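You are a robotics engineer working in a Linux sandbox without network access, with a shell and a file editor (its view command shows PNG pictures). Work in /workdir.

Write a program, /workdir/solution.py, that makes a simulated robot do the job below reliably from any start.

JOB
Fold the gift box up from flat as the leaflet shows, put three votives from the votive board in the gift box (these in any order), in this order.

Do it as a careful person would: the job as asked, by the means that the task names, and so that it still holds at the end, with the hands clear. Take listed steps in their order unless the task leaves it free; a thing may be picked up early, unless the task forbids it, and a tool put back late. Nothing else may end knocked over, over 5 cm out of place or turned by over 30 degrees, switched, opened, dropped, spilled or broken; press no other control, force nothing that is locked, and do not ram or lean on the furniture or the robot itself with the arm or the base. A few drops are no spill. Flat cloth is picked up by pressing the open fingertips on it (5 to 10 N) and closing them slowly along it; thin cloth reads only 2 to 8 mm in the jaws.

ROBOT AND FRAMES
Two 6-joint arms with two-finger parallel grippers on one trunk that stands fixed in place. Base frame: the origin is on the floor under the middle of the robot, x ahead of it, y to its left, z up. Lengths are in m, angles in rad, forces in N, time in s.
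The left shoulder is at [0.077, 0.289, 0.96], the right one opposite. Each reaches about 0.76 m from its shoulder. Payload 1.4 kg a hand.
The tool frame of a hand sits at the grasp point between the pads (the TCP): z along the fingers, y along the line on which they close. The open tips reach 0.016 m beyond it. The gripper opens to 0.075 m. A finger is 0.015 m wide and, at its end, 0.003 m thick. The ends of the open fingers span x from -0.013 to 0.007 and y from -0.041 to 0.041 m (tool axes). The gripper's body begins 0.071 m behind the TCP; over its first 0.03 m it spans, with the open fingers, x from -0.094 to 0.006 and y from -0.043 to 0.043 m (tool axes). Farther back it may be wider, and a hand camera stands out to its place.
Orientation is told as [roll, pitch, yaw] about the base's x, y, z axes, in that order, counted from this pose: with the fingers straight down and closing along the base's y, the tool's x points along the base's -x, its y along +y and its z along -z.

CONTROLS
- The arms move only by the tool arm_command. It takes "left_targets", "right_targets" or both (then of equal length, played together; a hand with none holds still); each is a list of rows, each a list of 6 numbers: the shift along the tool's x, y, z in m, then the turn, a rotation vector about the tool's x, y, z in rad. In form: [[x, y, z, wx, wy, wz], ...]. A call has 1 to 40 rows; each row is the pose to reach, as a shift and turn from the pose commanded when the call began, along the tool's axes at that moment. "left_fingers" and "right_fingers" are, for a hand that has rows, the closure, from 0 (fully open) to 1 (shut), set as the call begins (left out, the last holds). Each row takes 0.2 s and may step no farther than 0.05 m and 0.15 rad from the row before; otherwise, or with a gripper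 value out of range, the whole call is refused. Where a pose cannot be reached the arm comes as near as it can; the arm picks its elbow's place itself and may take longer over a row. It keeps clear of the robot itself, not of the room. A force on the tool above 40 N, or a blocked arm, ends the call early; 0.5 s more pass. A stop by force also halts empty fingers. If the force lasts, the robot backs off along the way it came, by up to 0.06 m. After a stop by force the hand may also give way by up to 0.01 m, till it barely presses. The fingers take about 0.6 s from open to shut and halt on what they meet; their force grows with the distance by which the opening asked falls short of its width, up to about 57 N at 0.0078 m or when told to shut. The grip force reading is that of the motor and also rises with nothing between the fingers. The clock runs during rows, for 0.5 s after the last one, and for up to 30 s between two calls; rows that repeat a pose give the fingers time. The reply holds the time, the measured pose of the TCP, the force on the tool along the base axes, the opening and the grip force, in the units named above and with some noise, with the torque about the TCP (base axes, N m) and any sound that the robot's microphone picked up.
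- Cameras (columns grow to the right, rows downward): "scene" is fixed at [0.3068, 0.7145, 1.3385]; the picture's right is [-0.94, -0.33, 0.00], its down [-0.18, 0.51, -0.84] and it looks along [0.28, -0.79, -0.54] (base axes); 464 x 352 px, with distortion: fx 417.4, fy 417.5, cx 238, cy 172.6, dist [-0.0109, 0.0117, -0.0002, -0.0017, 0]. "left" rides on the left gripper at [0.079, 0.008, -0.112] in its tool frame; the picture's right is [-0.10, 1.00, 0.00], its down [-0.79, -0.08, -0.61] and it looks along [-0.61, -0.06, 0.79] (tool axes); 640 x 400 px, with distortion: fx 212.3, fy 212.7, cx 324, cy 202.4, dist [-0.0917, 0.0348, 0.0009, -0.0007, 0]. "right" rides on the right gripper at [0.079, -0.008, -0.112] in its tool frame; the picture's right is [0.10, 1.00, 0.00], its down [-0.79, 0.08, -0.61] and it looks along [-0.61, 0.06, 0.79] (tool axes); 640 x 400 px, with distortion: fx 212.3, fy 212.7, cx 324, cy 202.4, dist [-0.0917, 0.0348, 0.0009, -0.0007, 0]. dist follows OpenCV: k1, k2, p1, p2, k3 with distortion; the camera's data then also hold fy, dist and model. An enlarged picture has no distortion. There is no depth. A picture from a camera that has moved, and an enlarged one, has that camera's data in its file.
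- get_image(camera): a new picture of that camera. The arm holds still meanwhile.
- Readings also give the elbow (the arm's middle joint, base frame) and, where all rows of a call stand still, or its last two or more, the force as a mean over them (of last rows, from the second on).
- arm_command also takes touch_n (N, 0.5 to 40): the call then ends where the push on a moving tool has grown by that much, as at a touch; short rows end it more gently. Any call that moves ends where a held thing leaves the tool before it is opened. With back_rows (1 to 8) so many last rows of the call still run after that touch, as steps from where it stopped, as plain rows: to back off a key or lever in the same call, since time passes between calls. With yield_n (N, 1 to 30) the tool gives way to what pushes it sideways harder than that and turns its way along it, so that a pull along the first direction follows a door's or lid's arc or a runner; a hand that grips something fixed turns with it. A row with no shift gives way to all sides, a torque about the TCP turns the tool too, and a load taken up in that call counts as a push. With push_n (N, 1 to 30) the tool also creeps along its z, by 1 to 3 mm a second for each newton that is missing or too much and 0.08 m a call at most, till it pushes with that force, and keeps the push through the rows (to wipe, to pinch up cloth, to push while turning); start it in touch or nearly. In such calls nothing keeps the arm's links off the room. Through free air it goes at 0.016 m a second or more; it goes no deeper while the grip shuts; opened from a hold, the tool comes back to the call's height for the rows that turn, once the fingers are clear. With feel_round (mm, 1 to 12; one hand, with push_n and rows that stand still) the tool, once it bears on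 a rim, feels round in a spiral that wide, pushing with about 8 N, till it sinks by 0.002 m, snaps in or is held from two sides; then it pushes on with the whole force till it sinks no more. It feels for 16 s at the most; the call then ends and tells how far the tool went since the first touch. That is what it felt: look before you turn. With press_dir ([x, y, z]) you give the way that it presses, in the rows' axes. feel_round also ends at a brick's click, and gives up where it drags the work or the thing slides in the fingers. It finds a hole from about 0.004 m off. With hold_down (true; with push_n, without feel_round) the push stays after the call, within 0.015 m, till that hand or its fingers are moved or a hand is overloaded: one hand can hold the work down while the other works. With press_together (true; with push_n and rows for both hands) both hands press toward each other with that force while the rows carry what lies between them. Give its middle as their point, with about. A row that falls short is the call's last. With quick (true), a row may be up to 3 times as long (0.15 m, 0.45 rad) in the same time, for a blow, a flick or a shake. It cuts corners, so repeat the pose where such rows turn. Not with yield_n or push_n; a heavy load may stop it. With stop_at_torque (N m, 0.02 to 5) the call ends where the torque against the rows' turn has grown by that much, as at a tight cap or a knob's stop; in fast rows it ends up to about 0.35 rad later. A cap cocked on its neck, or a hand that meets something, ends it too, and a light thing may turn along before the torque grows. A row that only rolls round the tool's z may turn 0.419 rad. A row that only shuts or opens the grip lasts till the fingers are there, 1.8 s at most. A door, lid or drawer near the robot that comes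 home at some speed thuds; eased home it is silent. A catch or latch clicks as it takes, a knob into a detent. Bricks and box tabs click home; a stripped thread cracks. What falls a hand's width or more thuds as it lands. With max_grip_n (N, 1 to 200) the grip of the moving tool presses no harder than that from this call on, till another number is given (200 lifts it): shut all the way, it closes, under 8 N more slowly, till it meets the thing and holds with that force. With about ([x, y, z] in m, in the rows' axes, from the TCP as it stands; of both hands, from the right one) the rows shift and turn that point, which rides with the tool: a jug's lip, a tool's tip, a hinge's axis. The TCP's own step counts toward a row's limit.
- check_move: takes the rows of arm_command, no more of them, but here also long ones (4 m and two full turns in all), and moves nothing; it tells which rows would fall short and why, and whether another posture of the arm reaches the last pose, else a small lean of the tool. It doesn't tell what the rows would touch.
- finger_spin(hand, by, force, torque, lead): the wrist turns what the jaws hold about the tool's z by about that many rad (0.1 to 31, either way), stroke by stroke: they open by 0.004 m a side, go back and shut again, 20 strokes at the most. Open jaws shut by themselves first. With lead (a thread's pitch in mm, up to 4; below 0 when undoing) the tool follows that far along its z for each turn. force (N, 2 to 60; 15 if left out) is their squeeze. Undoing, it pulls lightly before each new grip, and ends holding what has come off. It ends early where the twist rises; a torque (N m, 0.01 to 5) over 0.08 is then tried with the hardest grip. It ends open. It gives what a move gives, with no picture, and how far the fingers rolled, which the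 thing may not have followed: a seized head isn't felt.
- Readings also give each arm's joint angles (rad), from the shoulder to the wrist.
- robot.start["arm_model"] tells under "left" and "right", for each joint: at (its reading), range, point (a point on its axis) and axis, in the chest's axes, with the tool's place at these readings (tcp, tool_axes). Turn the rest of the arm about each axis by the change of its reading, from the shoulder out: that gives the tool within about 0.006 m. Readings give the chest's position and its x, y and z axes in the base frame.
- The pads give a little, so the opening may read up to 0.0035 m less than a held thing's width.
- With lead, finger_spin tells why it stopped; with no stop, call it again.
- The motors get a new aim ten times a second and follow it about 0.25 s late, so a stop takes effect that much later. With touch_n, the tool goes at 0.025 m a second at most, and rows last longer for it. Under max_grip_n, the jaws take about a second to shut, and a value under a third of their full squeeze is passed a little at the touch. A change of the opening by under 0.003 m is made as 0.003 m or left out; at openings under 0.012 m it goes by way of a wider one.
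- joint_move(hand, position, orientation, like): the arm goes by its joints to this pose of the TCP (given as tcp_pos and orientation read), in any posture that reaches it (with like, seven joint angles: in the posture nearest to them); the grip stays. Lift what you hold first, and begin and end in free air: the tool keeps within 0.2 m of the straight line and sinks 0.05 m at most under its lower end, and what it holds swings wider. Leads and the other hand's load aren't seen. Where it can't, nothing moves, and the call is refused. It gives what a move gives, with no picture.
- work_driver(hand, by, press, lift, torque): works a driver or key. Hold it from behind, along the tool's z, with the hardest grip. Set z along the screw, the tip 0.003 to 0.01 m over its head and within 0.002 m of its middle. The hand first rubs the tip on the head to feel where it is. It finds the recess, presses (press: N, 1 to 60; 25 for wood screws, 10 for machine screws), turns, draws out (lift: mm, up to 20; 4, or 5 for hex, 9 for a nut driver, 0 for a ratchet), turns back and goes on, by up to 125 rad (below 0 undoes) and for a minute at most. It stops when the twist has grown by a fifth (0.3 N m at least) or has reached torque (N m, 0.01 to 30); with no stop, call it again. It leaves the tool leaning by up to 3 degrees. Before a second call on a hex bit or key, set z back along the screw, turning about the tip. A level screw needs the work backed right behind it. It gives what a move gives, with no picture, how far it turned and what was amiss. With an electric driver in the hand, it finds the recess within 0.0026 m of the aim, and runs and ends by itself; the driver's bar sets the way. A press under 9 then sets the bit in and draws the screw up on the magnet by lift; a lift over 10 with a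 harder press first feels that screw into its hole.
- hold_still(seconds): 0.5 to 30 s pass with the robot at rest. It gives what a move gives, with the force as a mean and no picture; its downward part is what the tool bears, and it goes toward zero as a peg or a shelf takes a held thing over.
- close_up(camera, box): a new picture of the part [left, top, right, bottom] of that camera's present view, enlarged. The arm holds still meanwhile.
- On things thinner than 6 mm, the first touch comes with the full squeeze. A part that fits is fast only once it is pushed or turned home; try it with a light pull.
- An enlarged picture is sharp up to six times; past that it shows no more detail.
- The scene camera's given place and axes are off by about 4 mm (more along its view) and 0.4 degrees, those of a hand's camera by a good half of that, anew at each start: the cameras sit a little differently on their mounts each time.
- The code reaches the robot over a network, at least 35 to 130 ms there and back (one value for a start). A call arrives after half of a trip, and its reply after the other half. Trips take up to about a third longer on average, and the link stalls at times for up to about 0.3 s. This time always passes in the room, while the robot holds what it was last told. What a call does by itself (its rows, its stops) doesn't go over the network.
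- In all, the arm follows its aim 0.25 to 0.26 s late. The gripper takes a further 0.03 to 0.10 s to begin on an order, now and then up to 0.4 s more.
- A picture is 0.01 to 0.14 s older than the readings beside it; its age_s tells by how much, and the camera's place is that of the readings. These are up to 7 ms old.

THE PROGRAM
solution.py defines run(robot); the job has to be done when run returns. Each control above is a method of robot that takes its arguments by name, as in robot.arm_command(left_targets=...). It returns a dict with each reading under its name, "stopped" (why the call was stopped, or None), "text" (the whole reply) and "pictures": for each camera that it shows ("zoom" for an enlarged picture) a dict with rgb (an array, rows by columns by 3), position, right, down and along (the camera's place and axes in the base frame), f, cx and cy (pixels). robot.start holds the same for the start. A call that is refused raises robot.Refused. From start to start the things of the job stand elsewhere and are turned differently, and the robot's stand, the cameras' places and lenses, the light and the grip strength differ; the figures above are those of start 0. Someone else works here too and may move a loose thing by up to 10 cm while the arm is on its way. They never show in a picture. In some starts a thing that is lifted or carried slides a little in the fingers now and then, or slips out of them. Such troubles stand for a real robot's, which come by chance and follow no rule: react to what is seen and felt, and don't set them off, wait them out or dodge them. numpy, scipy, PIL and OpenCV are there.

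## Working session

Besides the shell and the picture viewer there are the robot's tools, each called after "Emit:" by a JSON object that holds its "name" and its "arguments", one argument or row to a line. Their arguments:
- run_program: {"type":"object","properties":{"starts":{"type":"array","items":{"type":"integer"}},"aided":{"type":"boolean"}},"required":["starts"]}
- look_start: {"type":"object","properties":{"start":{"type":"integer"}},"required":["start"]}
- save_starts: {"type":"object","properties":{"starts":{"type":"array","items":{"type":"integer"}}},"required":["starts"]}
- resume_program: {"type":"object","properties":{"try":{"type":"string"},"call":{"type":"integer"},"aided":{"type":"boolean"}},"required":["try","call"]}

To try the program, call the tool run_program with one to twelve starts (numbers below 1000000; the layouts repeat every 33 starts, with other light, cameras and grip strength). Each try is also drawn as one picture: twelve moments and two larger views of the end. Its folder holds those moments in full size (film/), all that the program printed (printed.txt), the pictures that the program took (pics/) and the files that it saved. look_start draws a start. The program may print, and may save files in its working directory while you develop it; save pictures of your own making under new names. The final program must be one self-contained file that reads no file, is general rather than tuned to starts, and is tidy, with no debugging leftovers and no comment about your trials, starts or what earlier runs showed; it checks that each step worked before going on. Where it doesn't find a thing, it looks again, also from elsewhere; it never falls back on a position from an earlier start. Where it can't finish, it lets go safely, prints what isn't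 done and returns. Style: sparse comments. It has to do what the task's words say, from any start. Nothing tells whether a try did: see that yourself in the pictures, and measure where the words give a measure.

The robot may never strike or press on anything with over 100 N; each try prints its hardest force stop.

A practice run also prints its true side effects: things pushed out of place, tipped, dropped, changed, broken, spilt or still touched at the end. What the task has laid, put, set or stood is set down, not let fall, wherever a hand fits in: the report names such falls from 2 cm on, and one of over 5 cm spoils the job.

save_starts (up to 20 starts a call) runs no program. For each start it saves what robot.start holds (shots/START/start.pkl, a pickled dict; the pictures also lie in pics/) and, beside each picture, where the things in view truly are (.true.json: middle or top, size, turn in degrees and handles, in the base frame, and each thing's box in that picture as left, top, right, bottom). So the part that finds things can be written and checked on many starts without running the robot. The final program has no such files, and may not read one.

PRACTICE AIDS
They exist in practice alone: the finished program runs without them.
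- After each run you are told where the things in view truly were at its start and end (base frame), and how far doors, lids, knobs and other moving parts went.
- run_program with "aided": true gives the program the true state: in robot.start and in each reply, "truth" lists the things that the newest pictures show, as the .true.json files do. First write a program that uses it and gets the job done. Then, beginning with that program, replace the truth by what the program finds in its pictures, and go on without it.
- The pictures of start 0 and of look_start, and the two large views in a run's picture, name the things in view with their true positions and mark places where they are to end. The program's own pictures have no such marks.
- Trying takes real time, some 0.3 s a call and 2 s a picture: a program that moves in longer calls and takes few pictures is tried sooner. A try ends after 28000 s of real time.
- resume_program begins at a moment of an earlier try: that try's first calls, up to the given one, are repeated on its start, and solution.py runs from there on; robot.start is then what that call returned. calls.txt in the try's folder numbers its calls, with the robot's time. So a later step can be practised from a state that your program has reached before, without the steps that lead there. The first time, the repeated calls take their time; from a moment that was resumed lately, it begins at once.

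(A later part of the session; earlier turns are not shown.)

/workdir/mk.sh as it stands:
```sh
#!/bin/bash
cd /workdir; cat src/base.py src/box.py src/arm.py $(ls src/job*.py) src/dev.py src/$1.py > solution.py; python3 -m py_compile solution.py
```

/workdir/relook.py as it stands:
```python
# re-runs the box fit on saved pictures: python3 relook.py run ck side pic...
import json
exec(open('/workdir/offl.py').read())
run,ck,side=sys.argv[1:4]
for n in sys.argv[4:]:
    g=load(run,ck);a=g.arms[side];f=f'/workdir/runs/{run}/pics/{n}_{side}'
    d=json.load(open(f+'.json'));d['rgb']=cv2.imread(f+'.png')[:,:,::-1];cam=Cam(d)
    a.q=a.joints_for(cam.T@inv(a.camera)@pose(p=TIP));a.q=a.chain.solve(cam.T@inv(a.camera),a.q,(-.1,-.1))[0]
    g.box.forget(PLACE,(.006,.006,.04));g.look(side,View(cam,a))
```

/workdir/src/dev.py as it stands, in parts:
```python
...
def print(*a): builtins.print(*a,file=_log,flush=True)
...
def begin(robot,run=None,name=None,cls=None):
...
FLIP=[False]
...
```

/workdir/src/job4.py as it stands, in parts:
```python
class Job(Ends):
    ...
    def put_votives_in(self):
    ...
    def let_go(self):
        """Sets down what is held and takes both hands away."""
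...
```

```bash
cd /workdir && cat src/job2.py src/job3.py
```

```text
class Walls(Bench):
    """Raises the long walls with one hand."""
    ROLL = 27

    def finger_in(self, frame, finger):
        arm = self.arms[L]
        return apply(inv(frame) @ arm.tip, (0, finger * arm.opening / 2000, 0)) * 1000

    def stance(self, frame, s, folding, least_lean=4):
        """How much of the needed force the arm has for a wall, with the crease frame and the lean that give it."""
        arm, found = self.arms[L], []
        for lean in (3, -6, 10, 18) if folding else (least_lean, 11, 18):
            for u in (-40, -65, -85, 0, 40):
                K = crease(frame, ("wall", s), -s * u)
                if folding:
                    poses = [hand(K, (0, y, z), 90 + 90 * s, lean, s * t) for y, z, t in ((-28, 70, 0), (15, 45, 15), (42, 20, 12))]
                    force = -25 * UP
                else:
                    poses = [by_finger(hand(K, (0, 16, 3), 90 + 90 * s, lean, s * t), -s, 68) for t in (-3, self.ROLL + 3)]
                    force = np.r_[K[:3, 1] * 3.5 - UP * 28, 0, -s * 0.04, 0]
                found.append((min(arm.strength(T, force) for T in poses), K, lean))
                if found[-1][0] > 1.12:
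                    return found[-1]
        return max(found, key=lambda f: f[0])

    def stroke(self, s, squeeze, thrust, least_lean=4):
        """One finger holds the card down inside the crease, the other takes the wall's edge; the hand rolls over."""
        arm, box, inner, roll = self.arms[L], self.box, -s, self.ROLL
        share, K, lean = self.stance(box.frame, s, False, least_lean)
        if not share:
            raise Trouble("a long wall is out of reach")
        angle = np.radians(box.angle("wall", s))
        edge, height = 53 * np.cos(angle), 53 * np.sin(angle)
        opening = min(WIDE - 0.5, edge + 24)
        y = min(18, opening - edge - 3.5)

        def at(y, z, tilt, opening):
            return by_finger(hand(K, (0, y, z), 90 + 90 * s, lean, inner * tilt), inner, opening)

        def press(down, inward, share):
            return {L: np.r_[K[:3, 1] * inward - UP * down, 0, inner * (share - 0.5) * arm.opening / 1000, 0]}

        above, before = 14 + max(height, 0), box.frame
        self.fly(L, at(y, above + 25, 3, opening), fingers={L: opening}, max_grip_n=200)
        self.go({L: at(y, above, 3, opening)}, step=0.02)
        if not self.look(L) or np.linalg.norm((box.frame - before)[:3, 3]) > 0.015:
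            return
        K = box.frame @ inv(before) @ K
        box.forget(PLACE, (0.012, 0.012, 0.06))
        box.expect(("wall", s), min(np.degrees(angle) + 15, 60), 15)
        self.go({L: at(y, 8, 3, opening)}, step=0.01)
        self.settle(L, 0.001); rep(self,'hover')  #DEV
        self.go({L: at(y, -1, 3, opening)}, step=0.003)
        z = self.finger_in(K, inner)[2]
        self.go({L: at(y, z, 3, opening)}, press(28, 2, 0.85)); rep(self,'press')  #DEV
        self.go({L: at(y, z, 3, y + edge)}, press(28, thrust + 0.5, 0.85), fingers={L: 0}, max_grip_n=squeeze, hold=4); rep(self,'shut')  #DEV
        y = self.finger_in(K, inner)[1]
        for tilt, turn in ((roll / 2, 0.04), (roll, 0.025)):
            self.go({L: at(y, z, -tilt, arm.opening - 1.5)}, press(28, thrust, 1.1), turn=turn); rep(self,f'roll{tilt:.0f}')  #DEV
        width = np.inf
        for _ in range(4 if angle > 0.43 else 0):
            if not 25 < arm.opening < width - 1:
                break
            width, y = arm.opening, self.finger_in(K, inner)[1]
            self.go({L: at(y, z, -roll, width - 10)}, press(18, 3, 1.0), fingers={L: 0}, max_grip_n=20); rep(self,'close')  #DEV
        y = self.finger_in(K, inner)[1]
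        self.go({L: at(y, z, -roll, WIDE)}, press(20, -1, 1.0), fingers={L: WIDE}, step=0.015, max_grip_n=200); rep(self,'open')  #DEV
        y = self.finger_in(K, inner)[1]
        self.go({L: at(y, z, -roll, WIDE)}, press(3, -1, 1.0))
        self.go({L: [at(y, z + 12, -roll, WIDE), at(y + 5, 75, -3, WIDE)]}, step=0.03); rep(self,'off')  #DEV

    def overfold(self, s, newtons):
        """Takes a half raised wall by its edge and presses it down onto the base, so that it springs back upright."""
        arm, box = self.arms[L], self.box
        share, K, lean = self.stance(box.frame, s, True)
        if not share:
            raise Trouble("a long wall is out of reach")
        angle = np.radians(box.angle("wall", s) - 2)

        def at(y, z, tilt=0):
            return hand(K, (0, y, z), 90 + 90 * s, lean, s * tilt)

        def arc(degrees, tilt=15):
            return at(-45 * np.cos(np.radians(degrees)), 1 + 45 * np.sin(np.radians(degrees)), tilt)

        def press(down, inward):
            return {L: K[:3, 1] * inward - UP * down}

        y, z = -45 * np.cos(angle), 53 * np.sin(angle) - 8
        self.fly(L, at(y, z + 35), fingers={L: 30}, max_grip_n=200)
        self.go({L: at(y, z)}, step=0.015)
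        self.settle(L)
        self.grip(L, 25, 4); rep(self,'pinch')  #DEV
        box.forget(PLACE, (0.015, 0.015, 0.11))
        box.expect(("wall", s), 86, 10)
        for e in (-1, 1):
            box.expect(("ear", s, e), -25, 12)
        self.go({L: arc(86, 0)}, press(6, 1), step=0.008); rep(self,'up')  #DEV
        self.go({L: arc(90, 5)}, press(20, 1), step=0.008); rep(self,'90')  #DEV
        self.go({L: arc(110)}, press(22, 4), step=0.006); rep(self,'110')  #DEV
        self.go({L: arc(130)}, press(22, 4), step=0.006, fingers={L: 0}, max_grip_n=12); rep(self,'130')  #DEV
        self.go({L: arc(150)}, press(22, 3), step=0.006, fingers={L: 0}, max_grip_n=8); rep(self,'150')  #DEV
        for down, degrees, tilt in ((26, 155, 10), (29, 160, 5), (31, 165, 0)):
            if down > newtons or self.last["stopped"] or arm.opening < 4:
                break
            self.go({L: arc(degrees, tilt)}, press(down, 2), step=0.006, turn=0.05, hold=1); rep(self,f'p{down}')  #DEV
        self.go({L: [arc(125), arc(100), at(-2, 48)]}, press(3, 0), step=0.012, fingers={L: 18}, max_grip_n=200); rep(self,'back')  #DEV
        self.release(L, 35, 0.04)

    def wall_place(self, s):
        """Where the box is to lie for raising a long wall."""
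        place = self.box.x[PLACE]
        if s < 0:
            places = [place] + [self.near_place(place[1] + dy, np.degrees(place[2]), support)
                                for support in (0.075, 0.06, 0.05) for dy in (0, 0.03)]
        else:
            places = [self.near_place(place[1] + dy, yaw, 0.065) for yaw in (-50, -43, -36) for dy in (0, -0.05)]
        return max(places, key=lambda p: min(1.08, *(self.stance(self.framed(p), s, folding)[0] for folding in (False, True))))

    def raise_wall(self, s):
        box, folds, firm, was_firm = self.box, 0, 0, False
        if s > 0:
            self.find_board()
        place = self.wall_place(s)
        for _ in range(18):
            angle = box.angle("wall", s)
            if folds and (angle > 82 or folds > 1 and angle > 70):
                return
            if s > 0 and not self.is_at(place, 1.8):
                self.carry(L, place, 0.065)
            elif s < 0 and angle < 45 and np.linalg.norm(box.x[:2] - place[:2]) > 0.025:
                self.drag(place)
            if angle > 45:
                self.overfold(s, 28 + 3 * (s > 0 or folds))
                folds += 1
            elif angle > (2.5 if was_firm else 8):
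                self.stroke(s, 12, 3.5)
                was_firm = False
            else:
                # An edge that lies flat on the table takes a firmer pinch.
                self.stroke(s, 17 + 3 * min(firm, 2), 6, (4, 8, 11)[firm % 3])
                firm, was_firm = firm + 1, True
            self.sight(L, ((-70, s * 65, 85), 5, 10), ((-50, s * 40, 110), 30, 10))
            state(self, f'wall{s}')  #DEV
        raise Trouble("a long wall does not stay up")


END = ("outer", -1)


class Ends(Walls):
    """Closes the box's left end with the left hand while the right one holds the box."""
    closed = 0

    def end_stance(self, frame):
        """How easily both arms work at this place, with the left hand's lean and the right hand's hold."""
        K = crease(frame, END, 15)
        spots = ((165, 75, 30), (98, 5, 30), (0, 90, 30), (-22, 19, 0))
        left = [(min(self.arms[L].ease(*[hand(K, (0, -r, z), 180, lean, -t) for r, z, t in spots]), 1.0) - 0.012 * lean, lean)
                for lean in (0, 8, 16)]
        right = []
        for u, z, lean in ((50, 18, 33), (55, 24, 40), (45, 30, 48)) + (() if self.closed else ((75, 20, 42),)):
            hold = hand(WORLD, (u, -57, z), 180, lean)
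            bend = self.arms[R].ease(frame @ hold, pose(p=UP * 0.06) @ frame @ hold)
            cramp = min(self.room(frame @ hold, 32, self.board) - 0.005, 0)
            right.append((min(bend, 1.0) - 0.005 * lean + 30 * cramp, (u, z, lean)))
        ear = min(self.arms[L].ease(self.ear_pose(frame, 1, -10)), 0.8)
        left, right = max(left), max(right)
        return left[0] + right[0] + 0.4 * ear, left[1], right[1]

    def end_place(self):
        def merit(place):
            outline = self.outline(place)
            leftward = max(outline[:, 1].max() - self.left_y + 0.05, 0)
            return self.end_stance(self.framed(place))[0] - 0.3 * leftward - 25 * self.crowding(outline)

        def clear_of_stand(place):
            motors = apply(self.ear_pose(self.framed(place), -1, -36, 14, 18), [(-0.07, y, -0.073) for y in (-0.03, 0.03)])
            return place + (max(STAND_X + 0.04 - motors[:, 0].min(), 0), 0, 0)

        places = [self.near_place(y, yaw, 0.058 if yaw > -80 else 0.07) for yaw in (-88, -78, -68) for y in (0.16, 0.1, 0.04)]
        return max(map(clear_of_stand, places), key=merit)

    def hold(self):
        """The right hand takes the front wall and presses the box to the table."""
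        arm, box = self.arms[R], self.box
        _, self.lean, (u, z, lean) = self.end_stance(box.frame); print('end stance',self.lean,u,z,lean)  #DEV

        # A long wall that leans inward blocks the ear and the flap.
        def at(z):
            v = -57 - min(z, 50) * np.cos(np.radians(box.angle("wall", -1)))
            return hand(box.frame, (u, v, z), 180, lean, 0 if self.closed else -1.8)

        self.fly(R, arm.eased(at(95), 0.5), fingers={R: 32}, max_grip_n=200)
        if not self.look(R):
            raise Trouble("the box is not where it was")
        self.go({R: [at(62), at(z)]}, step=0.015)
        self.settle(R, 0.002)
        if not 0.8 < self.grip(R, 30, 4) < 6:
            raise Trouble("the right hand missed the wall")
        self.held = arm.tip
        self.bear_down()
        self.anchor = box.x[:2] - arm.tip[:2, 3]; rep(self,'held',R)  #DEV

    def bear_down(self):
        self.send({R: [q for share in (0.25, 0.5, 0.75, 1) for q in self.arms[R].plan([self.held], share * -20 * UP, 1, 1)]})

    def push(self, path, force, step=0.008, **options):
        """The left hand pushes along path while the right one leans against it."""
        aims = self.arms[L].plan(path, force, step, 0.08)
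        return self.send({L: aims, R: self.arms[R].plan([self.held], -20 * UP - 0.6 * force * (1, 1, 0), 1, 1)}, **options)

    def most_head(self, frame, p):
        """How far the left wrist can turn the hand round at p (mm)."""
        return min(bearing(apply(frame, np.divide(p, 1000)) - self.arms[L].chain.point[0]) - bearing(frame[:, 0]) + 104, 180)

    def ear_pose(self, frame, s, degrees, z=14, gap=0):
        """Shut fingers behind an ear that stands at that angle, with their tip leading."""
        c, n = np.cos(np.radians(degrees)), np.sin(np.radians(degrees))
        out, onward = np.array([-c, -s * n, 0]), np.array([n, -s * c, 0])
        p = (-99.8, s * 56.5, z) + np.interp(degrees, (90, 150), (35, 39)) * out - (4 + gap) * onward
        head = min(180 if s < 0 else np.clip(90 + degrees, 60, 180), self.most_head(frame, p))
        lead = 0.28 if s < 0 else np.interp(degrees, (45, 120), (0.1, 0.28))
        return frame @ pose(rot(np.cross(onward, UP) * lead) @ hand(WORLD, p, head)[:3, :3], p / 1000)

    def tuck_ear(self, s):
        arm, box, name = self.arms[L], self.box, ("ear", s, -1)

        def at(*spot):
            return arm.eased(self.ear_pose(box.frame, s, *spot), 0.55)

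        stops = (-36, 0, 45, 90, 125, 149)
        self.fly(L, at(stops[0], 85, 18), fingers={L: 0}, max_grip_n=10)
        self.go({L: at(stops[0], 14, 18)}, step=0.015); rep(self,'behind')  #DEV
        for start, stop in zip(stops, stops[1:]):
            a = np.radians(stop)
            force = box.frame[:3, :3] @ (np.sin(a), -s * np.cos(a), 0) * (1.5 + stop / 80) + UP * 0.5
            self.push([at(a) for a in np.arange(stop, start, -15)[::-1]], force); rep(self,f'ear{stop}')  #DEV
        self.go({L: [at(125), at(100, 16, 6), at(80, 30, 8), at(80, 80, 8)]}, step=0.02)
        box.expect(name, 88, 3)

    def square_back_wall(self):
        """Pushes the wall in until its ear stops it, then out again by as much as the flap needs."""
        arm, B = self.arms[L], self.box.frame

        def at(v, z):
            return arm.eased(hand(B, (-60, v, z), self.most_head(B, (-60, 56, 0))), 0.6)

        def face(finger):
            corners = [(x, finger * arm.opening / 2, -h) for h in (0, 13) for x in (5, -5 - 0.9 * h)]
            return apply(inv(B) @ arm.tip, np.array(corners) / 1000)[:, 1] * 1000

        self.fly(L, at(66, 85), fingers={L: 44}, max_grip_n=200)
        self.go({L: at(64, 41)}, step=0.015)
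        self.push([at(36, 41)], -1.5 * B[:3, 1]); rep(self,'squared')  #DEV
        v = self.finger_in(B, 0)[1] + face(-1).min() - face(1).max()
        self.go({L: [at(v - 6, 41), at(v, 41)]}, step=0.008)
        self.settle(L, 0.001); rep(self,'spread')  #DEV
        self.go({L: [at(v - 18, 42), at(v - 18, 85)]}, step=0.02)
        self.box.expect(("wall", 1), 88, 3)
        self.box.expect(("wall", -1), 88, 3)

    def ears_out(self):
        """The sides whose ears still show against the table, seen from above the end."""
        box, out = self.box, []
        self.fly(L, self.stand(L, (-85, 0, 85), 0), fingers={L: WIDE}, max_grip_n=200)
        view = self.view(L)
        self.look(L, view)
        to_camera = inv(view.place(box.x)[0])
        for s in (-1, 1):
            x, covers = box.x.copy(), []
            for degrees in (88, 30, 15, 0, -15, -30):
                x[CREASE["ear", s, -1]] = np.radians(degrees)
                covers.append(view.overlap(x, to_camera))
            out += [s] * bool(max(covers) > covers[0] + 350); print('  ears',s,np.round(np.array(covers)-covers[0]))  #DEV
        return out

    def tuck_ears(self):
        out = (-1, 1)
        for _ in range(3):
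            for s in out:
                self.tuck_ear(s)
            if not self.closed:
                self.square_back_wall()
            out = self.ears_out()
            if not out:
                return
        raise Trouble("an ear does not stay in")

    def at_end(self, r, z, tilt, opening, finger):
        """Puts the outer (1) or the inner finger (-1) r mm outside the end's crease; the fingers point inward by tilt."""
        return by_finger(hand(crease(self.box.frame, END, 15), (0, -r, z), 180, self.lean, -tilt), finger, opening)

    def inward(self, inward, down):
        return self.box.frame[:3, 0] * inward - UP * down

    def raise_flap(self):
        """The box is lifted so that a finger gets under the flap, which it then swings up."""
        box, at, right = self.box, self.at_end, self.arms[R]
        self.fly(L, at(130, 70, 30, 70, 1), fingers={L: 70}, max_grip_n=200)
        pivot = pose(box.frame[:3, :3], self.held[:3, 3])
        self.go({R: self.held})
        self.go({R: pose(p=UP * 0.033) @ pivot @ pose(rot((0, 0.075, 0))) @ inv(pivot) @ self.held}, step=0.012)
        self.settle(R, 0.003, 2); rep(self,'lifted',R)  #DEV
        self.go({L: [at(r, z, 30, 70, 1) for r, z in ((124, 25), (112, 5), (98, 5))]}, step=0.01)
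        self.settle(L); rep(self,'under')  #DEV
        if right.opening > 0.8:
            self.go({R: self.held}, step=0.008)
        if right.opening < 0.8 or right.tip[2, 3] > self.held[2, 3] + 0.008:
            print('  LOST HOLD',right.opening,right.tip[2,3]-self.held[2,3])  #DEV
            self.go({L: [at(r, z, 30, 70, 1) for r, z in ((135, 10), (150, 85))]}, step=0.015)
            self.release(R, 32, 0.07)
            box.forget(PLACE, (0.015, 0.015, 0.11))
            return self.hold()
        self.bear_down(); rep(self,'landed',R)  #DEV
        box.x[:2] = right.tip[:2, 3] + self.anchor
        arc = ((95, 22), (87, 38), (73, 53), (56, 68), (38, 80), (18, 88), (0, 90))
        self.push([at(r, z, 30, 70, 1) for r, z in arc], self.inward(0.5, -1)); rep(self,'raised')  #DEV
        self.push([at(r, z, 30, 70, 1) for r, z in ((40, 90), (90, 90), (150, 85))], np.zeros(3), 0.02)
        box.expect(END, 48, 15)
        box.forget(PLACE, (0.005, 0.005, 0.04))
        self.look(L); rep(self,'off')  #DEV
        self.anchor = box.x[:2] - right.tip[:2, 3]

    def roll_flap(self):
        """The inner finger rolls the flap over the ears and down into the box."""
        at = self.at_end
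        for name, degrees in ((END, 65), (("top", -1), 45), (("inner", -1), 35)):
            self.box.expect(name, degrees, 25)
        self.go({L: [at(118, 102, 30, 44, -1), at(81, 37, 30, 44, -1)]}, fingers={L: 44}, step=0.02, max_grip_n=200)
        self.push([at(r, z, 30, 44, -1) for r, z in ((68, 38), (54, 56), (40, 71), (18, 76), (3, 75))], self.inward(1.5, -1)); rep(self,'upright')  #DEV
        for degrees, newtons in ((5, 5), (15, 7), (30, 7), (45, 7), (60, 8), (75, 8), (90, 9), (100, 9)):
            c, n = np.cos(np.radians(degrees + 2)), np.sin(np.radians(degrees + 2))
            self.push([at(-21 * n, 54.5 + 21 * c, 28, 44, -1)], self.inward(max(newtons * c, 2.5), newtons * n)); rep(self,f'c2_{degrees}')  #DEV
        for z, tilt, opening, down in ((47, 18, 36, 8), (44, 8, 29, 8), (36, 5, 27, 6), (27, 3, 26, 5), (18, 0, 24, 4)):
            self.push([at(-22, z, tilt, opening, -1)], self.inward(1.5, down), fingers={L: opening}, max_grip_n=200); rep(self,f'c3_{z}')  #DEV

    def click_home(self):
        """Squeezes the double wall flat; then the fingers slide down it and drag its tabs into the slots."""
        arm, at = self.arms[L], self.at_end
        for newtons in (7, 12, 5, 16, 7, 10):
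            self.push([at(-7, 26, 0, 0, 1)], UP)
            if self.grip(L, 40, 10) < 7:
                break
            rep(self,'squeezed')  #DEV
            self.push([at(-5, 28, 0, 0, 1)], np.zeros(3), fingers={L: 13}, max_grip_n=200, hold=2); rep(self,'eased')  #DEV
            self.grip(L, newtons, 10); rep(self,'light')  #DEV
            squeeze = max(self.last["left_grip_force"], newtons)
            for more in (3, 8, 13):
                if self.clicks < 2 and arm.opening < 11.5 and arm.tip[2, 3] > self.box.x[2] + 0.012:
                    self.push([at(-5, 22, 0, 0, 1)], -min(squeeze + more, 30) * UP, 0.004); rep(self,'slid')  #DEV
            self.push([arm.tip], np.zeros(3))
            if self.clicks >= 2:
                break
            self.send({L: [arm.aim]}, 2, {L: 14}, max_grip_n=200)
        middle = self.finger_in(crease(self.box.frame, END), 0)[1]
        self.release(L, 28, 0.075)
        if self.clicks < 2:
            raise Trouble("an end wall does not click home")
        return middle

    def press_top(self, middle):
        arm, K = self.arms[L], crease(self.box.frame, END)

        def at(z):
            return arm.eased(hand(K, (0, middle + 1, z), 90), 0.7)

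        self.fly(L, at(78), fingers={L: 0}, max_grip_n=10)
        self.settle(L)
        self.go({L: at(56)}, step=0.005)
        for newtons in (11, 22, 0):
            self.push([at(56)], -newtons * UP, hold=1); rep(self,f'top{newtons}')  #DEV
        self.go({L: at(90)}, step=0.015)

    def close_end(self, number):
        box = self.box
        if self.closed >= number:
            return
        self.find_board()
        self.carry(L, self.end_place(), 0.06)
        self.sight(L, ((-130, -20, 110), 90, 5))
        self.park(L)
        if box.cov[OFFSET[R], OFFSET[R]].trace() > 0.003:
            self.calibrate(R, (((170, -40, 150), 140, 25), ((120, -10, 110), 160, 35), ((70, -10, 85), 175, 35)))
        self.hold(); state(self,'held')  #DEV
        # A flap that stays down is blocked by an ear.
        for _ in range(3):
            if box.angle(*END) < 25:
                self.tuck_ears(); state(self,'ears')  #DEV
                self.raise_flap()
        if box.angle(*END) < 25:
            raise Trouble("an end flap stays down")
        self.clicks = 0; state(self,'flap')  #DEV
        self.roll_flap(); state(self,'rolled')  #DEV
        self.press_top(self.click_home())
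        for name in (END, ("top", -1), ("inner", -1), ("wall", -1), ("wall", 1)):
            box.expect(name, 90, 1)
        self.closed += 1
        if self.closed == 1:
            box.swap_ends(); FLIP[0] = not FLIP[0]  #DEV
        self.park(L)
        self.release(R, 32, 0.08)
        self.park(R); state(self,'end')  #DEV
```

```bash
cd /workdir && cat src/job4.py src/dev.py src/main.py; timeout 250 python3 relook.py 097_start87 fill_1 right 534 567 597 651
```

```text
class Job(Ends):
    """Puts the votives in the box with the right hand."""
    LIFT = pose(p=(0, 0, 0.075))
    LEANS = (3, 12, 22, 30, 36, 42)
    taken_at, placed = None, None

    def reach(self, p):
        return np.linalg.norm(p - self.arms[R].chain.point[0, :2])

    def way_round(self, p, z, lean, opening, others, frame):
        """The right hand's pose round a votive at p that has the most room; None if there is none."""
        arm, found = self.arms[R], []
        if self.reach(p) > 0.47 + 0.0048 * lean:
            return None
        for swing in (0, 15, -15, 30, -30, 45, -45, 60, -60, 75, -75):
            head = bearing(p - arm.chain.point[0, :2]) + swing
            T = hand(pose(p=np.r_[p, self.box.x[2] + z]), (0, 0, 0), head, lean) @ pose(p=(-0.002, 0, 0.002))
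            found.append((min(self.room(T, opening, others, frame), 0.012), T))
        return next((T for room, T in sorted(found, key=lambda f: -f[0]) if room > 0.004 and arm.ease(T, self.LIFT @ T) > 0.6), None)

    def free_slots(self, frame, inside):
        """Places in the box with their costs: the far ones first, and clear of the votives in it."""
        spots = np.array([(u, v, 0) for u in range(-62, 67, 2) for v in (0, 12, -12, 22, -22)])
        slots = apply(frame, spots / 1000)[:, :2]
        gaps = np.min([np.full(len(slots), 56.0)] + [1000 * np.linalg.norm(slots - p, axis=1) for p in inside], 0)
        costs, found = spots[:, 0] + 0.8 * np.abs(spots[:, 1]) + 3 * (56 - gaps), []
        for i in np.argsort(costs):
            if gaps[i] > 50.5 and all(np.linalg.norm(slots[i] - p) > 0.007 for _, p in found):
                found.append((costs[i], slots[i]))
        return found

    def move_plan(self, p, goals, floors, others, frame, leans=LEANS):
        """The easiest way to move a votive to one of the goals: its cost, that goal and the poses that take and put it."""
        takes = [(z, lean, self.way_round(p, floors[0] + z, lean, 68, others, frame)) for z in (0.018, 0.029) for lean in leans]
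        for cost, goal in goals:
            for z, lean, take in takes:
                put = None if take is None else self.way_round(goal, floors[1] + z, lean, 58, others, frame)
                if put is not None:
                    return cost + lean + 1000 * z, goal, (take, put)
        return 300, goals[0][1] if goals else p, None

    def box_plan(self, p, outside, inside, frame, leans=LEANS):
        floor = 2 * HALF if self.in_box(p, frame) else BOARD_HEIGHT
        goals = self.free_slots(frame, inside)[:12 + 30 * len(inside) // 2]
        return self.move_plan(p, goals, (floor, 2 * HALF), outside + inside, frame, leans)

    def nearer_plan(self, p, others):
        """For moving a far votive to an empty place on the board."""
        goals = [(0, spot) for spot in sorted(self.board, key=self.reach)
                 if self.reach(spot) < self.reach(p) - 0.04 and all(np.linalg.norm(spot - q) > 0.06 for q in others)]
        return self.move_plan(p, goals, (BOARD_HEIGHT, BOARD_HEIGHT), others, self.box.frame, (30, 42, 47, 52, 57))

    def fill_cost(self, place):
        frame, outside, inside = self.framed(place), sorted(self.board, key=self.reach), []
        cost = 2000 * self.crowding(self.outline(place))
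        while outside:
            plan = self.box_plan(outside.pop(0), outside, inside, frame)
            cost, inside = cost + plan[0], inside + [plan[1]]
        return cost

    def fill_place(self):
        places = [self.near_place(y, yaw, support) for yaw, support in ((-92, 0.072), (-112, 0.1)) for y in (0.12, 0.06, 0.0, -0.06)]
        return min(places, key=self.fill_cost)

    def view_of(self, p, distance):
        """The right hand points at a place on the table from that distance and takes a picture."""
        arm, target = self.arms[R], pose(p=np.r_[p, self.box.x[2] + 0.04])
        stands = [hand(target, (0, 0, 0), bearing(p - arm.chain.point[0, :2]), lean) @ pose(p=(0, 0, -distance)) for lean in range(5, 60, 10)]
        self.fly(R, next((T for T in stands if arm.ease(T) > 0.7), stands[-1]), fingers={R: WIDE}, max_grip_n=200)
        return self.view(R)

    def local(self, p, frame):
        return apply(inv(frame), np.r_[p, 0])[:2]

    def in_box(self, p, frame):
        return (np.abs(self.local(p, frame)) < (0.085, 0.045)).all()

    def contents(self):
        self.box.forget(PLACE, (0.007, 0.007, 0.05))
        view = self.view_of(self.box.x[:2], 0.2)
        if not self.look(R, view):
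            self.sight(R)
            view = self.view_of(self.box.x[:2], 0.2)
        return [p for p in self.spot_votives(view) if self.in_box(p, self.box.frame)]

    def loose_votives(self):
        """The votives outside the box, nearest first."""
        middle = self.board.mean(0)
        for p in (middle, self.box.x[:2], middle - (0.05, 0.15), middle + (0.1, 0.1), middle + (-0.12, 0.1)):
            found = [p for p in self.spot_votives(self.view_of(p, 0.22)) if not self.in_box(p, self.box.frame)]
            if found:
                return sorted(found, key=self.reach)
        raise Trouble("a votive is not to be seen")

    def pick(self, p, take):
        """Closes the right hand on the votive at p; tells whether it was there and is held."""
        arm, floor = self.arms[R], 2 * HALF if self.in_box(p, self.box.frame) else BOARD_HEIGHT
        top = np.r_[p, self.box.x[2] + floor + VOTIVE_HEIGHT]; print('stance',np.degrees(np.arccos(-take[2,2])).round(),(take[2,3]-top[2]).round(3))  #DEV
        for back, slack in ((0.07, 0.02), (0, 0.015)):
            self.fly(R, pose(p=UP * 0.05) @ take @ pose(p=(0, 0, -back)), fingers={R: WIDE}, max_grip_n=200)
            view = self.view(R)
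            seen = [q for q in self.votive_tops(view) if np.linalg.norm((q - top)[:2]) < slack]
            if not seen:
                return False
            eye, level = view.place(self.box.x)[0][:3, 3], top[2] + np.clip(seen[0][2] - top[2], -0.1 * back, 0.05 * back)
            found = eye + (seen[0] - eye) * (level - eye[2]) / (seen[0][2] - eye[2])
            take, top = pose(p=found - top) @ take, found
        self.go({R: take}, step=0.012, fingers={R: 68})
        self.settle(R, 0.002, 3); rep(self,'round',R)  #DEV
        if arm.tip[2, 3] < take[2, 3] + 0.008 and 40 < self.grip(R, 25, 48) < 50:
            self.taken_at = take; rep(self,'gripped',R)  #DEV
            return True
        self.release(R, 68, 0.06)
        return False

    def set_down(self, T):
        """Lowers the held votive to T and lets go; tells whether it was still held there."""
        arm = self.arms[R]
        for rise, step in ((self.LIFT[2, 3], 0.02), (0.012, 0.015), (0.003, 0.004)):
            if arm.opening > 40:
                self.go({R: pose(p=UP * rise) @ T}, step=step)
                self.settle(R, 0.002, 3); rep(self,'moved',R)  #DEV
        held = arm.opening > 40
        if held:
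            self.go({R: T}, {R: -2 * UP}, step=0.002); rep(self,'put',R)  #DEV
        self.taken_at = None
        self.release(R, 58, 0.06)
        return held

    def transfer(self, p, take, put):
        """Carries a votive over; it goes back to where it stood if the box has been moved meanwhile."""
        box, before = self.box, self.box.frame
        into_box, spot = self.in_box(put[:2, 3], before), self.local(put[:2, 3], before)
        if not self.pick(p, take):
            return
        self.placed = [q for q in self.placed if np.linalg.norm(self.local(p, before) - q) > 0.024]
        arrived = not self.go({R: [self.LIFT @ self.taken_at, self.LIFT @ put]}, step=0.025)["stopped"]
        if arrived and into_box:
            box.forget(PLACE, (0.006, 0.006, 0.04))
            arrived = self.look(R) and np.linalg.norm((box.frame - before)[:3, 3]) < 0.025
            put = box.frame @ inv(before) @ put
        if not (arrived and self.arms[R].ease(put, self.LIFT @ put)):
            self.set_down(self.taken_at)
        elif self.set_down(put) and into_box:
            self.placed.append(spot)

    def look_over(self, put, inside):
        """Places the box and the votives in it anew, with the arm much as it will be in setting one down."""
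        self.fly(R, self.LIFT @ put @ pose(p=(0, 0, -0.02)))
        view = self.view(R)
        self.box.forget(PLACE, (0.006, 0.006, 0.02))
        seen = self.spot_votives(view) if self.look(R, view) else []
        return [next((s for s in seen if np.linalg.norm(s - q) < 0.02), q) for q in inside]

    def move_in(self, p, outside, inside):
        poses = self.box_plan(p, outside, inside, self.box.frame)[2]
        if poses:
            inside = self.look_over(poses[1], inside)
            poses = self.box_plan(p, outside, inside, self.box.frame)[2]
        poses = poses or self.nearer_plan(p, outside + inside)[2] or self.box_plan(p, outside, inside, self.box.frame, (47, 52))[2]
        if poses:
            self.transfer(p, *poses)
        return bool(poses)

    def make_room(self, inside):
        """Moves one of the votives in the box farther along it."""
        frame = self.box.frame
        for p in inside:
            others = [q for q in inside if q is not p]
            _, goal, poses = self.box_plan(p, [], others, frame)
            if poses and self.local(goal, frame)[0] < self.local(p, frame)[0] - 0.008:
                return self.move_in(p, [], others)
        return False

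    def fill(self):
        if self.placed is None:
            self.find_board()
            self.park(L)
            self.carry(R, self.fill_place(), 0.06)
            self.placed = []
        self.calibrate(R, (((70, -50, 190), 140, 20), ((90, -20, 110), 165, 45), ((30, -50, 105), 120, 35), ((-10, 0, 100), 175, 15)))
        self.put_votives_in()

    def put_votives_in(self):
        box = self.box
        for _ in range(12):
            inside = self.contents(); state(self,'fill')  #DEV
            # One that slipped and fell in is taken up again and set down in its place.
            fallen = [p for p in inside if all(np.linalg.norm(self.local(p, box.frame) - q) > 0.024 for q in self.placed)]
            if fallen and len(inside) > len(self.placed):
                if not self.move_in(fallen[0], [], [p for p in inside if p is not fallen[0]]):
                    self.placed.append(self.local(fallen[0], box.frame))
            elif len(inside) >= 3:
                return
            else:
                loose = self.loose_votives()
                if not any(self.move_in(p, [q for q in loose if q is not p], inside) for p in loose) and not self.make_room(inside):
                    raise Trouble("a votive is out of reach")
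        raise Trouble("the votives are not all in the box")

    def let_go(self):
        """Sets down what is held and takes both hands away."""
        for side in SIDES:
            arm = self.arms[side]
            try:
                if side == R and self.taken_at is not None:
                    self.set_down(self.taken_at)
                elif arm.tip[2, 3] < self.box.x[2] + 0.12:
                    self.release(side, min(arm.opening + 20, WIDE), 0.09)
                self.park(side)
            except (Trouble, self.robot.Refused) as why:
                print(f"The {side} hand could not be taken away: {why}")


def work(job):
    steps = [("finding the flat box and the votives", job.survey),
             ("raising the front wall", lambda: job.raise_wall(-1)),
             ("raising the back wall", lambda: job.raise_wall(1)),
             ("closing the first end", lambda: job.close_end(1)),
             ("closing the second end", lambda: job.close_end(2)),
             ("putting the votives in", job.fill)]
    for i, (name, step) in enumerate(steps):
        for attempt in range(3):
            try:
                if attempt and i:
                    job.find_again()
                step()
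                break
            except (Trouble, job.robot.Refused) as why:
                print(f"Trouble in {name}: {why}")
                import traceback;print(traceback.format_exc()[-700:]);state(job,'trouble')  #DEV
                if attempt >= RETRIES[0]: return job.let_go()  #DEV
                job.let_go()
        else:
            print("Not done: " + ", ".join(name for name, _ in steps[i:]))
            return
    job.let_go()
    print("The box is folded and holds three votives.")


def run(robot):
    work(Job(robot))

np.set_printoptions(suppress=True,linewidth=200)
import builtins,os,pickle,glob
_log=open('log.txt','w')
def print(*a): builtins.print(*a,file=_log,flush=True)
def tbox(g):
    b=[t for t in g.truth if t['name']=='gift box'][0]
    y=b['yaw'] if b['yaw']<0 else b['yaw']-180
    return pose(rot([0,0,np.radians(y)]),[b['centre'][0],b['centre'][1],0.74])
HIDE=set();PREC=[0]
def angles(g):
    if not hasattr(g,'truth'): return ''
    d={''.join(w[0] for w in t['name'].split()[2:]):t['now'] for t in g.truth if 'now' in t}
    b=[t for t in g.truth if t['name']=='gift box']
    return ' '.join(f'{k}={v:.{PREC[0]}f}' for k,v in sorted(d.items()) if abs(v)>0.9 and k not in HIDE)+(f" box {b[0]['centre'][0]:.3f} {b[0]['centre'][1]:.3f} {b[0]['yaw']:.0f}"+(f" t{b[0]['tilt']}" if b[0]['tilt'] else '') if b else '')
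def tang(g,name):
    t=[t['now'] for t in g.truth if t['name']=='gift box '+name]
    return t[0] if t else np.nan
def short(k): return k[0][0]+''.join('-+'[i>0] for i in k[1:])
def overlay(view,x,k=1):
    im=cv2.resize(view.cam.rgb[:,:,::-1],None,fx=k,fy=k,interpolation=cv2.INTER_CUBIC)
    fr=inv(view.place(x)[0])@panel_frames(x)
    for T,(_,_,_,o) in zip(fr,PANELS.values()):
        P=np.vstack([np.linspace(a,b,8) for a,b in zip(o,np.roll(o,-1,0))]);q=apply(T,P)
        if q[:,2].min()>.02: cv2.polylines(im,[np.round(((view.cam.pixels(q)+.5)*k-.5)*8).astype(np.int32)],True,(0,255,255),1,cv2.LINE_AA,3)
    for h in view.edges(x,3)[3]: cv2.circle(im,tuple(int(v) for v in np.round((h+.5)*k-.5)),1,(0,0,255),-1)
    return im
QUIET=[False];MUTE=set()
def dev_look(g,view,x,count):
    n=g.robot.n;cv2.imwrite(f'fit_{n:04d}'+'x'*(count<0)+'.jpg',overlay(view,x))
    sg=np.sqrt(np.diag(g.box.cov))
    if not QUIET[0]: print(f'  look#{n}',view.arm.side[0],count,f's{view.stray(x):.2f} {x[0]:.3f} {x[1]:.3f} {x[2]:.3f} {np.degrees(x[3]):.1f}',' '.join(f'{short(k)}={np.degrees(x[i]):.0f}'+(f'~{np.degrees(sg[i]):.0f}' if sg[i]>.035 else '') for k,i in CREASE.items() if abs(x[i])>.02),'| T',angles(g))
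def zoom(g,p,half=60):
    cam=g.scene
    x,y=cam.project(np.array(p))
    half=half*cam.f[0]/417/np.linalg.norm(cam.T[:3,3]-p)*0.9
    w,h=half,half*0.76
    x=np.clip(x,w,cam.w-w-1);y=np.clip(y,h,cam.h-h-1)
    g.note(g.robot.close_up(camera='scene',box=[int(x-w),int(y-h),int(x+w),int(y+h)]))
def tips(g,s,w=100):
    g.note(g.robot.close_up(camera=s,box=[320-w,int(185-w*.62),320+w,int(185+w*.62)]))
def rep(g,t,s='left'):
    a=g.arms[s];B=g.box.frame;T=inv(B)@a.tip;f=lambda k:' '.join(f'{v:.0f}' if i<1 and 0 else f'{v:.1f}' for i,v in enumerate(apply(T,(0,k*a.opening/2000,0))*1e3))
    print(f'   {t}: +[{f(1)}] -[{f(-1)}] al {np.degrees(np.arcsin(T[2,1])):.1f} w {a.opening:.1f} N {g.last[s+"_grip_force"]:.0f} F',(B[:3,:3].T@a.force).round().astype(int),angles(g))
class Counted:
    def __init__(s,robot,n=0): s._r=robot;s.n=n;s.start=robot.start;s.Refused=robot.Refused
    def __getattr__(s,k):
        f=getattr(s._r,k)
        def call(*a,**kw):
            s.n+=1;return f(*a,**kw)
        return call
KEEP=('offset','aim','sent','goal','way','seated')
def save(g,name,quiet=False):
    extra={k:v for k,v in g.__dict__.items() if not callable(v) and k not in('robot','arms','box','last','scene','truth','left','right')}
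    pickle.dump(dict(start=g.robot.start,n=g.robot.n,arms={s:{k:getattr(a,k) for k in KEEP} for s,a in g.arms.items()},extra=extra,box=g.box.__dict__),open(f'ck_{name}.pkl','wb'))
    if not quiet: print('CHECK',name,'call',g.robot.n)
def begin(robot,run=None,name=None,cls=None):
    robot=Counted(robot);cls=cls or globals().get('Job',Rig)
    if run is None:
        g=cls(robot);g.scene=Cam(robot.start['pictures']['scene']);return g
    d=pickle.load(open(glob.glob(f'/workdir/runs/{run}*/ck_{name}.pkl')[0],'rb'))
    now=robot.start;robot.start=d['start'];robot.n=d['n']
    g=cls(robot);g.note(now);g.scene=Cam(robot.start['pictures']['scene']);g.box.__dict__.update(d['box']);g.__dict__.update(d['extra'])
    for s,a in g.arms.items(): a.__dict__.update(d['arms'][s])
    return g
def tname(k):
    lr=lambda e:'left' if e<0 else 'right';fb=lambda s:'front' if s<0 else 'back'
    if k[0]=='wall': return fb(k[1])+' wall'
    if k[0]=='ear': return f'{lr(k[2])} {fb(k[1])} ear'
    return lr(k[1])+{'outer':' outer wall','top':' wall top','inner':' inner wall'}[k[0]]
FLIP=[False]
def sync(g,spread=2):
    g.note(g.robot.get_image(camera='scene'))
    for k in CREASE:
        t=tang(g,tname((k[0],)+tuple(-i for i in k[1:]) if FLIP[0] else k))
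        if t==t: g.box.expect(k,t,spread)

def dev_votives(g,found):
    T=np.array([t['centre'] for t in getattr(g,'truth',[]) if t['name']=='votive']).reshape(-1,3)+(0,0,.023)
    print('  votives',' '.join(str((p[:2]*1e3).round().astype(int))+(str(((p-T[np.linalg.norm(T-p,axis=1).argmin()])*1e3).round().astype(int)) if len(T) else '') for p in found))
COUNT={}
def state(g,name):
    COUNT[name]=COUNT.get(name,0)+1;name=f'{name}_{COUNT[name]}'
    save(g,name,True);print(f'> {name} #{g.robot.n} clicks {g.clicks}',angles(g))
RETRIES=[1]
def run(robot):
    try: work(begin(robot))
    except Exception:
        import traceback;print(traceback.format_exc()[-900:])
  look#467 r 37 s0.03 0.442 -0.017 0.744 -91.6 w-=93 e--=88~3 e-+=86 w+=92 e+-=88~3 e++=86 o-=88 t-=90 i-=90 o+=89 t+=90 i+=90 | T  box 0.488 0.060 -88
  look#467 r 16 s0.08 0.442 -0.004 0.744 -91.6 w-=93 e--=88~3 e-+=86 w+=92 e+-=88~3 e++=86 o-=88 t-=90 i-=90 o+=89 t+=90 i+=90 | T  box 0.488 0.060 -88
  look#467 r 31 s0.02 0.438 -0.015 0.744 -90.0 w-=93 e--=88~3 e-+=86 w+=92 e+-=88~3 e++=86 o-=88 t-=90 i-=90 o+=89 t+=90 i+=90 | T  box 0.488 0.060 -88
  look#467 r 35 s0.01 0.442 -0.011 0.744 -91.7 w-=93 e--=88~3 e-+=86 w+=92 e+-=88~3 e++=86 o-=88 t-=90 i-=90 o+=89 t+=90 i+=90 | T  box 0.488 0.060 -88
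  look#467 r 46 s0.00 0.444 -0.006 0.744 -91.0 w-=93 e--=88~3 e-+=86 w+=92 e+-=88~3 e++=86 o-=88 t-=90 i-=90 o+=89 t+=90 i+=90 | T  box 0.488 0.060 -88
```

```bash
cd /workdir && grep -n "look#\|> fill" runs/097_start87/log.txt | tail -40 | cut -c1-60,150-230; ls runs/097_start87 | head -100 | tr '\n' ' '
```

```text
271:  look#463 r 195 s0.02 0.449 -0.001 0.744 -90.8 w-=93 e-be=90 lfe=90 liw=89 low=90 lwt=90 rbe=90 riw=90 row=90 rwt=89 box 0.435 -0.008 88
272:  look#465 r 92 s0.00 0.450 0.000 0.744 -90.7 w-=93 e--==90 liw=89 low=90 lwt=90 rbe=90 rfe=90 riw=90 row=90 rwt=89 box 0.435 -0.008 88
273:  look#467 r 223 s0.04 0.451 -0.004 0.744 -90.7 w-=93 e-be=90 lfe=90 liw=89 low=90 lwt=90 rbe=90 riw=90 row=90 rwt=89 box 0.435 -0.008 88
275:> fill_1 #467 clicks 2 bw=90 fw=89 lbe=90 lfe=90 liw=89 
277:  look#471 r 89 s0.00 0.451 0.003 0.743 -90.7 w-=93 e--==90 liw=89 low=90 lwt=90 rbe=90 rfe=90 riw=90 row=90 rwt=89 box 0.435 -0.008 88
284:  look#480 r 16 s0.11 0.446 0.003 0.743 -91.9 w-=93 e--==90 liw=89 low=90 lwt=90 rbe=90 rfe=90 riw=90 row=90 rwt=89 box 0.435 -0.008 88
285:  look#480 r 34 s0.08 0.435 -0.022 0.744 -92.5 w-=93 e--e=90 liw=89 low=90 lwt=90 rbe=90 rfe=90 riw=90 row=90 rwt=89 box 0.435 -0.008 88
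290:  look#497 r 225 s0.05 0.450 -0.001 0.743 -90.4 w-=93 e-be=90 lfe=90 liw=89 low=90 lwt=90 rbe=90 riw=90 row=90 rwt=89 box 0.435 -0.008 88
292:> fill_2 #497 clicks 2 bw=90 fw=89 lbe=90 lfe=90 liw=89 
294:  look#501 r 85 s0.00 0.452 0.004 0.743 -90.7 w-=93 e--==90 liw=89 low=90 lwt=90 rbe=90 rfe=90 riw=90 row=90 rwt=89 box 0.435 -0.008 88
301:  look#511 r 18 s0.13 0.446 0.004 0.743 -91.8 w-=93 e--==90 liw=89 low=90 lwt=90 rbe=90 rfe=90 riw=90 row=90 rwt=89 box 0.435 -0.008 88
302:  look#511 r 38 s0.07 0.444 -0.025 0.743 -92.5 w-=93 e--e=90 liw=89 low=90 lwt=90 rbe=90 rfe=90 riw=90 row=90 rwt=89 box 0.435 -0.008 88
307:  look#527 r 223 s0.04 0.451 -0.001 0.743 -90.3 w-=93 e-be=90 lfe=90 liw=89 low=90 lwt=90 rbe=90 riw=90 row=90 rwt=89 box 0.435 -0.008 88
309:> fill_3 #527 clicks 2 bw=90 fw=89 lbe=90 lfe=90 liw=89 
311:  look#531 r 85 s0.00 0.451 0.004 0.743 -90.6 w-=92 e--==90 liw=89 low=90 lwt=90 rbe=90 rfe=90 riw=90 row=90 rwt=89 box 0.435 -0.008 88
318:  look#540 r 16 s0.11 0.446 0.004 0.743 -91.7 w-=92 e--==90 liw=89 low=90 lwt=90 rbe=90 rfe=90 riw=90 row=90 rwt=89 box 0.435 -0.008 88
319:  look#540 r 41 s0.06 0.444 -0.021 0.743 -92.7 w-=92 e--e=90 liw=89 low=90 lwt=90 rbe=90 rfe=90 riw=90 row=90 rwt=89 box 0.435 -0.008 88
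324:  look#553 r 230 s0.04 0.450 -0.003 0.743 -90.3 w-=92 e-be=90 lfe=90 liw=89 low=90 lwt=90 rbe=90 riw=90 row=90 rwt=89 box 0.435 -0.008 88
326:> fill_4 #553 clicks 2 bw=90 fw=89 lbe=90 lfe=90 liw=89 
328:  look#557 r 84 s0.00 0.451 0.004 0.743 -90.5 w-=92 e--==90 liw=89 low=90 lwt=90 rbe=90 rfe=90 riw=90 row=90 rwt=89 box 0.435 -0.008 88
335:  look#566 r 18 s0.12 0.446 0.004 0.743 -92.1 w-=92 e--==90 liw=89 low=90 lwt=90 rbe=90 rfe=90 riw=90 row=90 rwt=89 box 0.435 -0.008 88
336:  look#566 r 46 s0.07 0.444 -0.023 0.743 -92.6 w-=92 e--e=90 liw=89 low=90 lwt=90 rbe=90 rfe=90 riw=90 row=90 rwt=89 box 0.435 -0.008 88
341:  look#580 r 231 s0.04 0.451 -0.004 0.743 -90.3 w-=92 e-be=90 lfe=90 liw=89 low=90 lwt=90 rbe=90 riw=90 row=90 rwt=89 box 0.435 -0.008 88
343:> fill_5 #580 clicks 2 bw=90 fw=89 lbe=90 lfe=90 liw=89 
345:  look#584 r 88 s0.00 0.452 0.003 0.743 -90.7 w-=92 e--==90 liw=89 low=90 lwt=90 rbe=90 rfe=90 riw=90 row=90 rwt=89 box 0.435 -0.008 88
352:  look#593 r 18 s0.09 0.447 0.003 0.743 -91.7 w-=92 e--==90 liw=89 low=90 lwt=90 rbe=90 rfe=90 riw=90 row=90 rwt=89 box 0.435 -0.008 88
353:  look#593 r 37 s0.05 0.445 -0.019 0.743 -92.4 w-=92 e--e=90 liw=89 low=90 lwt=90 rbe=90 rfe=90 riw=90 row=90 rwt=89 box 0.435 -0.008 88
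358:  look#607 r 231 s0.04 0.452 -0.008 0.743 -90.6 w-=92 e-be=90 lfe=90 liw=89 low=90 lwt=90 rbe=90 riw=90 row=90 rwt=89 box 0.435 -0.008 88
360:> fill_6 #607 clicks 2 bw=90 fw=89 lbe=90 lfe=90 liw=89 
362:  look#611 r 122 s0.01 0.449 -0.001 0.743 -90.7 w-=92 e-be=90 lfe=90 liw=89 low=90 lwt=90 rfe=90 riw=90 row=90 rwt=89 box 0.435 -0.008 88
369:  look#621 r 58 s0.02 0.450 0.001 0.743 -90.8 w-=92 e--==90 lfe=90 liw=89 low=90 lwt=90 rbe=90 riw=90 row=90 rwt=89 box 0.435 -0.008 88
374:  look#634 r 224 s0.05 0.452 -0.004 0.743 -90.5 w-=92 e-be=90 lfe=90 liw=89 low=90 lwt=90 rbe=90 riw=90 row=90 rwt=89 box 0.435 -0.008 88
376:> fill_7 #634 clicks 2 bw=90 fw=89 lbe=90 lfe=90 liw=89 
378:  look#638 r 185 s0.01 0.447 0.002 0.743 -90.6 w-=92 e--e=90 lfe=90 liw=89 low=90 lwt=90 rfe=90 riw=90 row=90 rwt=89 box 0.435 -0.008 88
389:  look#660 r 227 s0.05 0.450 -0.002 0.743 -90.3 w-=92 e-be=90 lfe=90 liw=89 low=90 lwt=90 rbe=90 riw=90 row=90 rwt=89 box 0.435 -0.008 88
391:> fill_8 #660 clicks 2 bw=90 fw=89 lbe=90 lfe=90 liw=89 
393:  look#664 r 166 s0.02 0.449 -0.000 0.743 -90.6 w-=92 e-be=90 lfe=90 liw=89 low=90 lwt=90 rfe=90 riw=90 row=90 rwt=89 box 0.435 -0.008 88
400:  look#673 r 138 s0.05 0.450 0.000 0.743 -90.9 w-=93 e--e=90 lfe=90 liw=89 low=90 lwt=90 rbe=90 riw=90 row=90 rwt=89 box 0.435 -0.008 88
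405:  look#686 r 238 s0.06 0.451 -0.002 0.743 -90.2 w-=93 e-be=90 lfe=90 liw=89 low=90 lwt=90 rbe=90 riw=90 row=90 rwt=89 box 0.435 -0.008 88
407:> fill_9 #686 clicks 2 bw=90 fw=89 lbe=90 lfe=90 liw=89 
calls.txt ck_ears_1.pkl ck_ears_2.pkl ck_end_1.pkl ck_end_2.pkl ck_fill_1.pkl ck_fill_2.pkl ck_fill_3.pkl ck_fill_4.pkl ck_fill_5.pkl ck_fill_6.pkl ck_fill_7.pkl ck_fill_8.pkl ck_fill_9.pkl ck_flap_1.pkl ck_flap_2.pkl ck_held_1.pkl ck_held_2.pkl ck_rolled_1.pkl ck_rolled_2.pkl ck_wall-1_1.pkl ck_wall-1_2.pkl ck_wall-1_3.pkl ck_wall-1_4.pkl ck_wall-1_5.pkl ck_wall-1_6.pkl ck_wall-1_7.pkl ck_wall1_1.pkl ck_wall1_2.pkl ck_wall1_3.pkl ck_wall1_4.pkl ck_wall1_5.pkl ck_wall1_6.pkl film film.png fit_0003.jpg fit_0006.jpg fit_0008.jpg fit_0010.jpg fit_0012.jpg fit_0017.jpg fit_0032.jpg fit_0035.jpg fit_0049.jpg fit_0052.jpg fit_0066.jpg fit_0069.jpg fit_0081.jpg fit_0084.jpg fit_0099.jpg fit_0114.jpg fit_0134.jpg fit_0145.jpg fit_0148.jpg fit_0163.jpg fit_0166.jpg fit_0181.jpg fit_0184.jpg fit_0199.jpg fit_0202.jpg fit_0217.jpg fit_0220.jpg fit_0232.jpg fit_0251.jpg fit_0262.jpg fit_0264.jpg fit_0267.jpg fit_0269.jpg fit_0271.jpg fit_0273.jpg fit_0303.jpg fit_0314.jpg fit_0364.jpg fit_0374.jpg fit_0376.jpg fit_0379.jpg fit_0401.jpg fit_0411.jpg fit_0457.jpg fit_0459.jpg fit_0461.jpg fit_0463.jpg fit_0465.jpg fit_0467.jpg fit_0471.jpg fit_0480.jpg fit_0497.jpg fit_0501.jpg fit_0511.jpg fit_0527.jpg fit_0531.jpg fit_0540.jpg fit_0553.jpg fit_0557.jpg fit_0566.jpg fit_0580.jpg fit_0584.jpg fit_0593.jpg fit_0607.jpg fit_0611.jpg 
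```

```bash
cd /workdir && cat src/e1.py && cat > src/e1.py <<'EOF'
def run(robot):
    g=begin(robot,'097_start87','fill_1');FLIP[0]=True
    try: g.put_votives_in();g.let_go()
    except Exception:
        import traceback;print(traceback.format_exc()[-900:])
EOF
./mk.sh e1; timeout 500 python3 plan4.py 23 26 21 8 10 13 15 16 2>&1 | tail -40
```

```text
def run(robot):
    g=begin(robot,'094_start48','wall1_6')
    try:
        g.close_end(1);g.close_end(2);g.fill();g.let_go();print('> DONE')
    except Exception:
        import traceback;print(traceback.format_exc()[-900:])
23 stay1.29 (.37 .02 -50)[20]1.37 (.37 .03 -68)[31]2.2 (.37 .03 -68)[32]2.2 F(.37 -.06 -92)[49]54
26 stay1.29 (.37 .02 -50)[57]1.37 (.37 .02 -68)[71]2.2 (.37 .02 -68)[71]2.2 F(.37 -.06 -92)[100]73
21 stay1.30 (.44 .06 -50)[51]1.17 (.43 .04 -78)[43]2.2 (.43 .04 -68)[39]2.2 F(.45 -.06 -92)[42]83
8 stay1.38 (.40 .16 -50)[41]1.23 (.39 .13 -78)[16]2.2 (.40 .10 -88)[17]2.2 F(.41 .06 -92)[47]116
10 stay1.26 (.43 .09 -50)[10]1.15 (.42 .10 -68)[28]2.2 (.42 .04 -68)[35]2.2 F(.44 -.00 -92)[37]83
13 stay1.36 (.40 .21 -50)[29]1.13 (.41 .24 -78)[31]2.1 (.41 .16 -88)[35]2.2 F(.41 .14 -92)[37]135
15 stay1.36 (.41 .19 -50)[86]1.15 (.43 .18 -68)[34]2.2 (.41 .10 -88)[30]2.2 F(.41 .12 -92)[64]110
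16 stay1.32 (.41 .13 -50)[119]1.21 (.40 .04 -78)[27]2.2 (.42 .04 -88)[28]2.2 F(.42 .00 -92)[90]106
```

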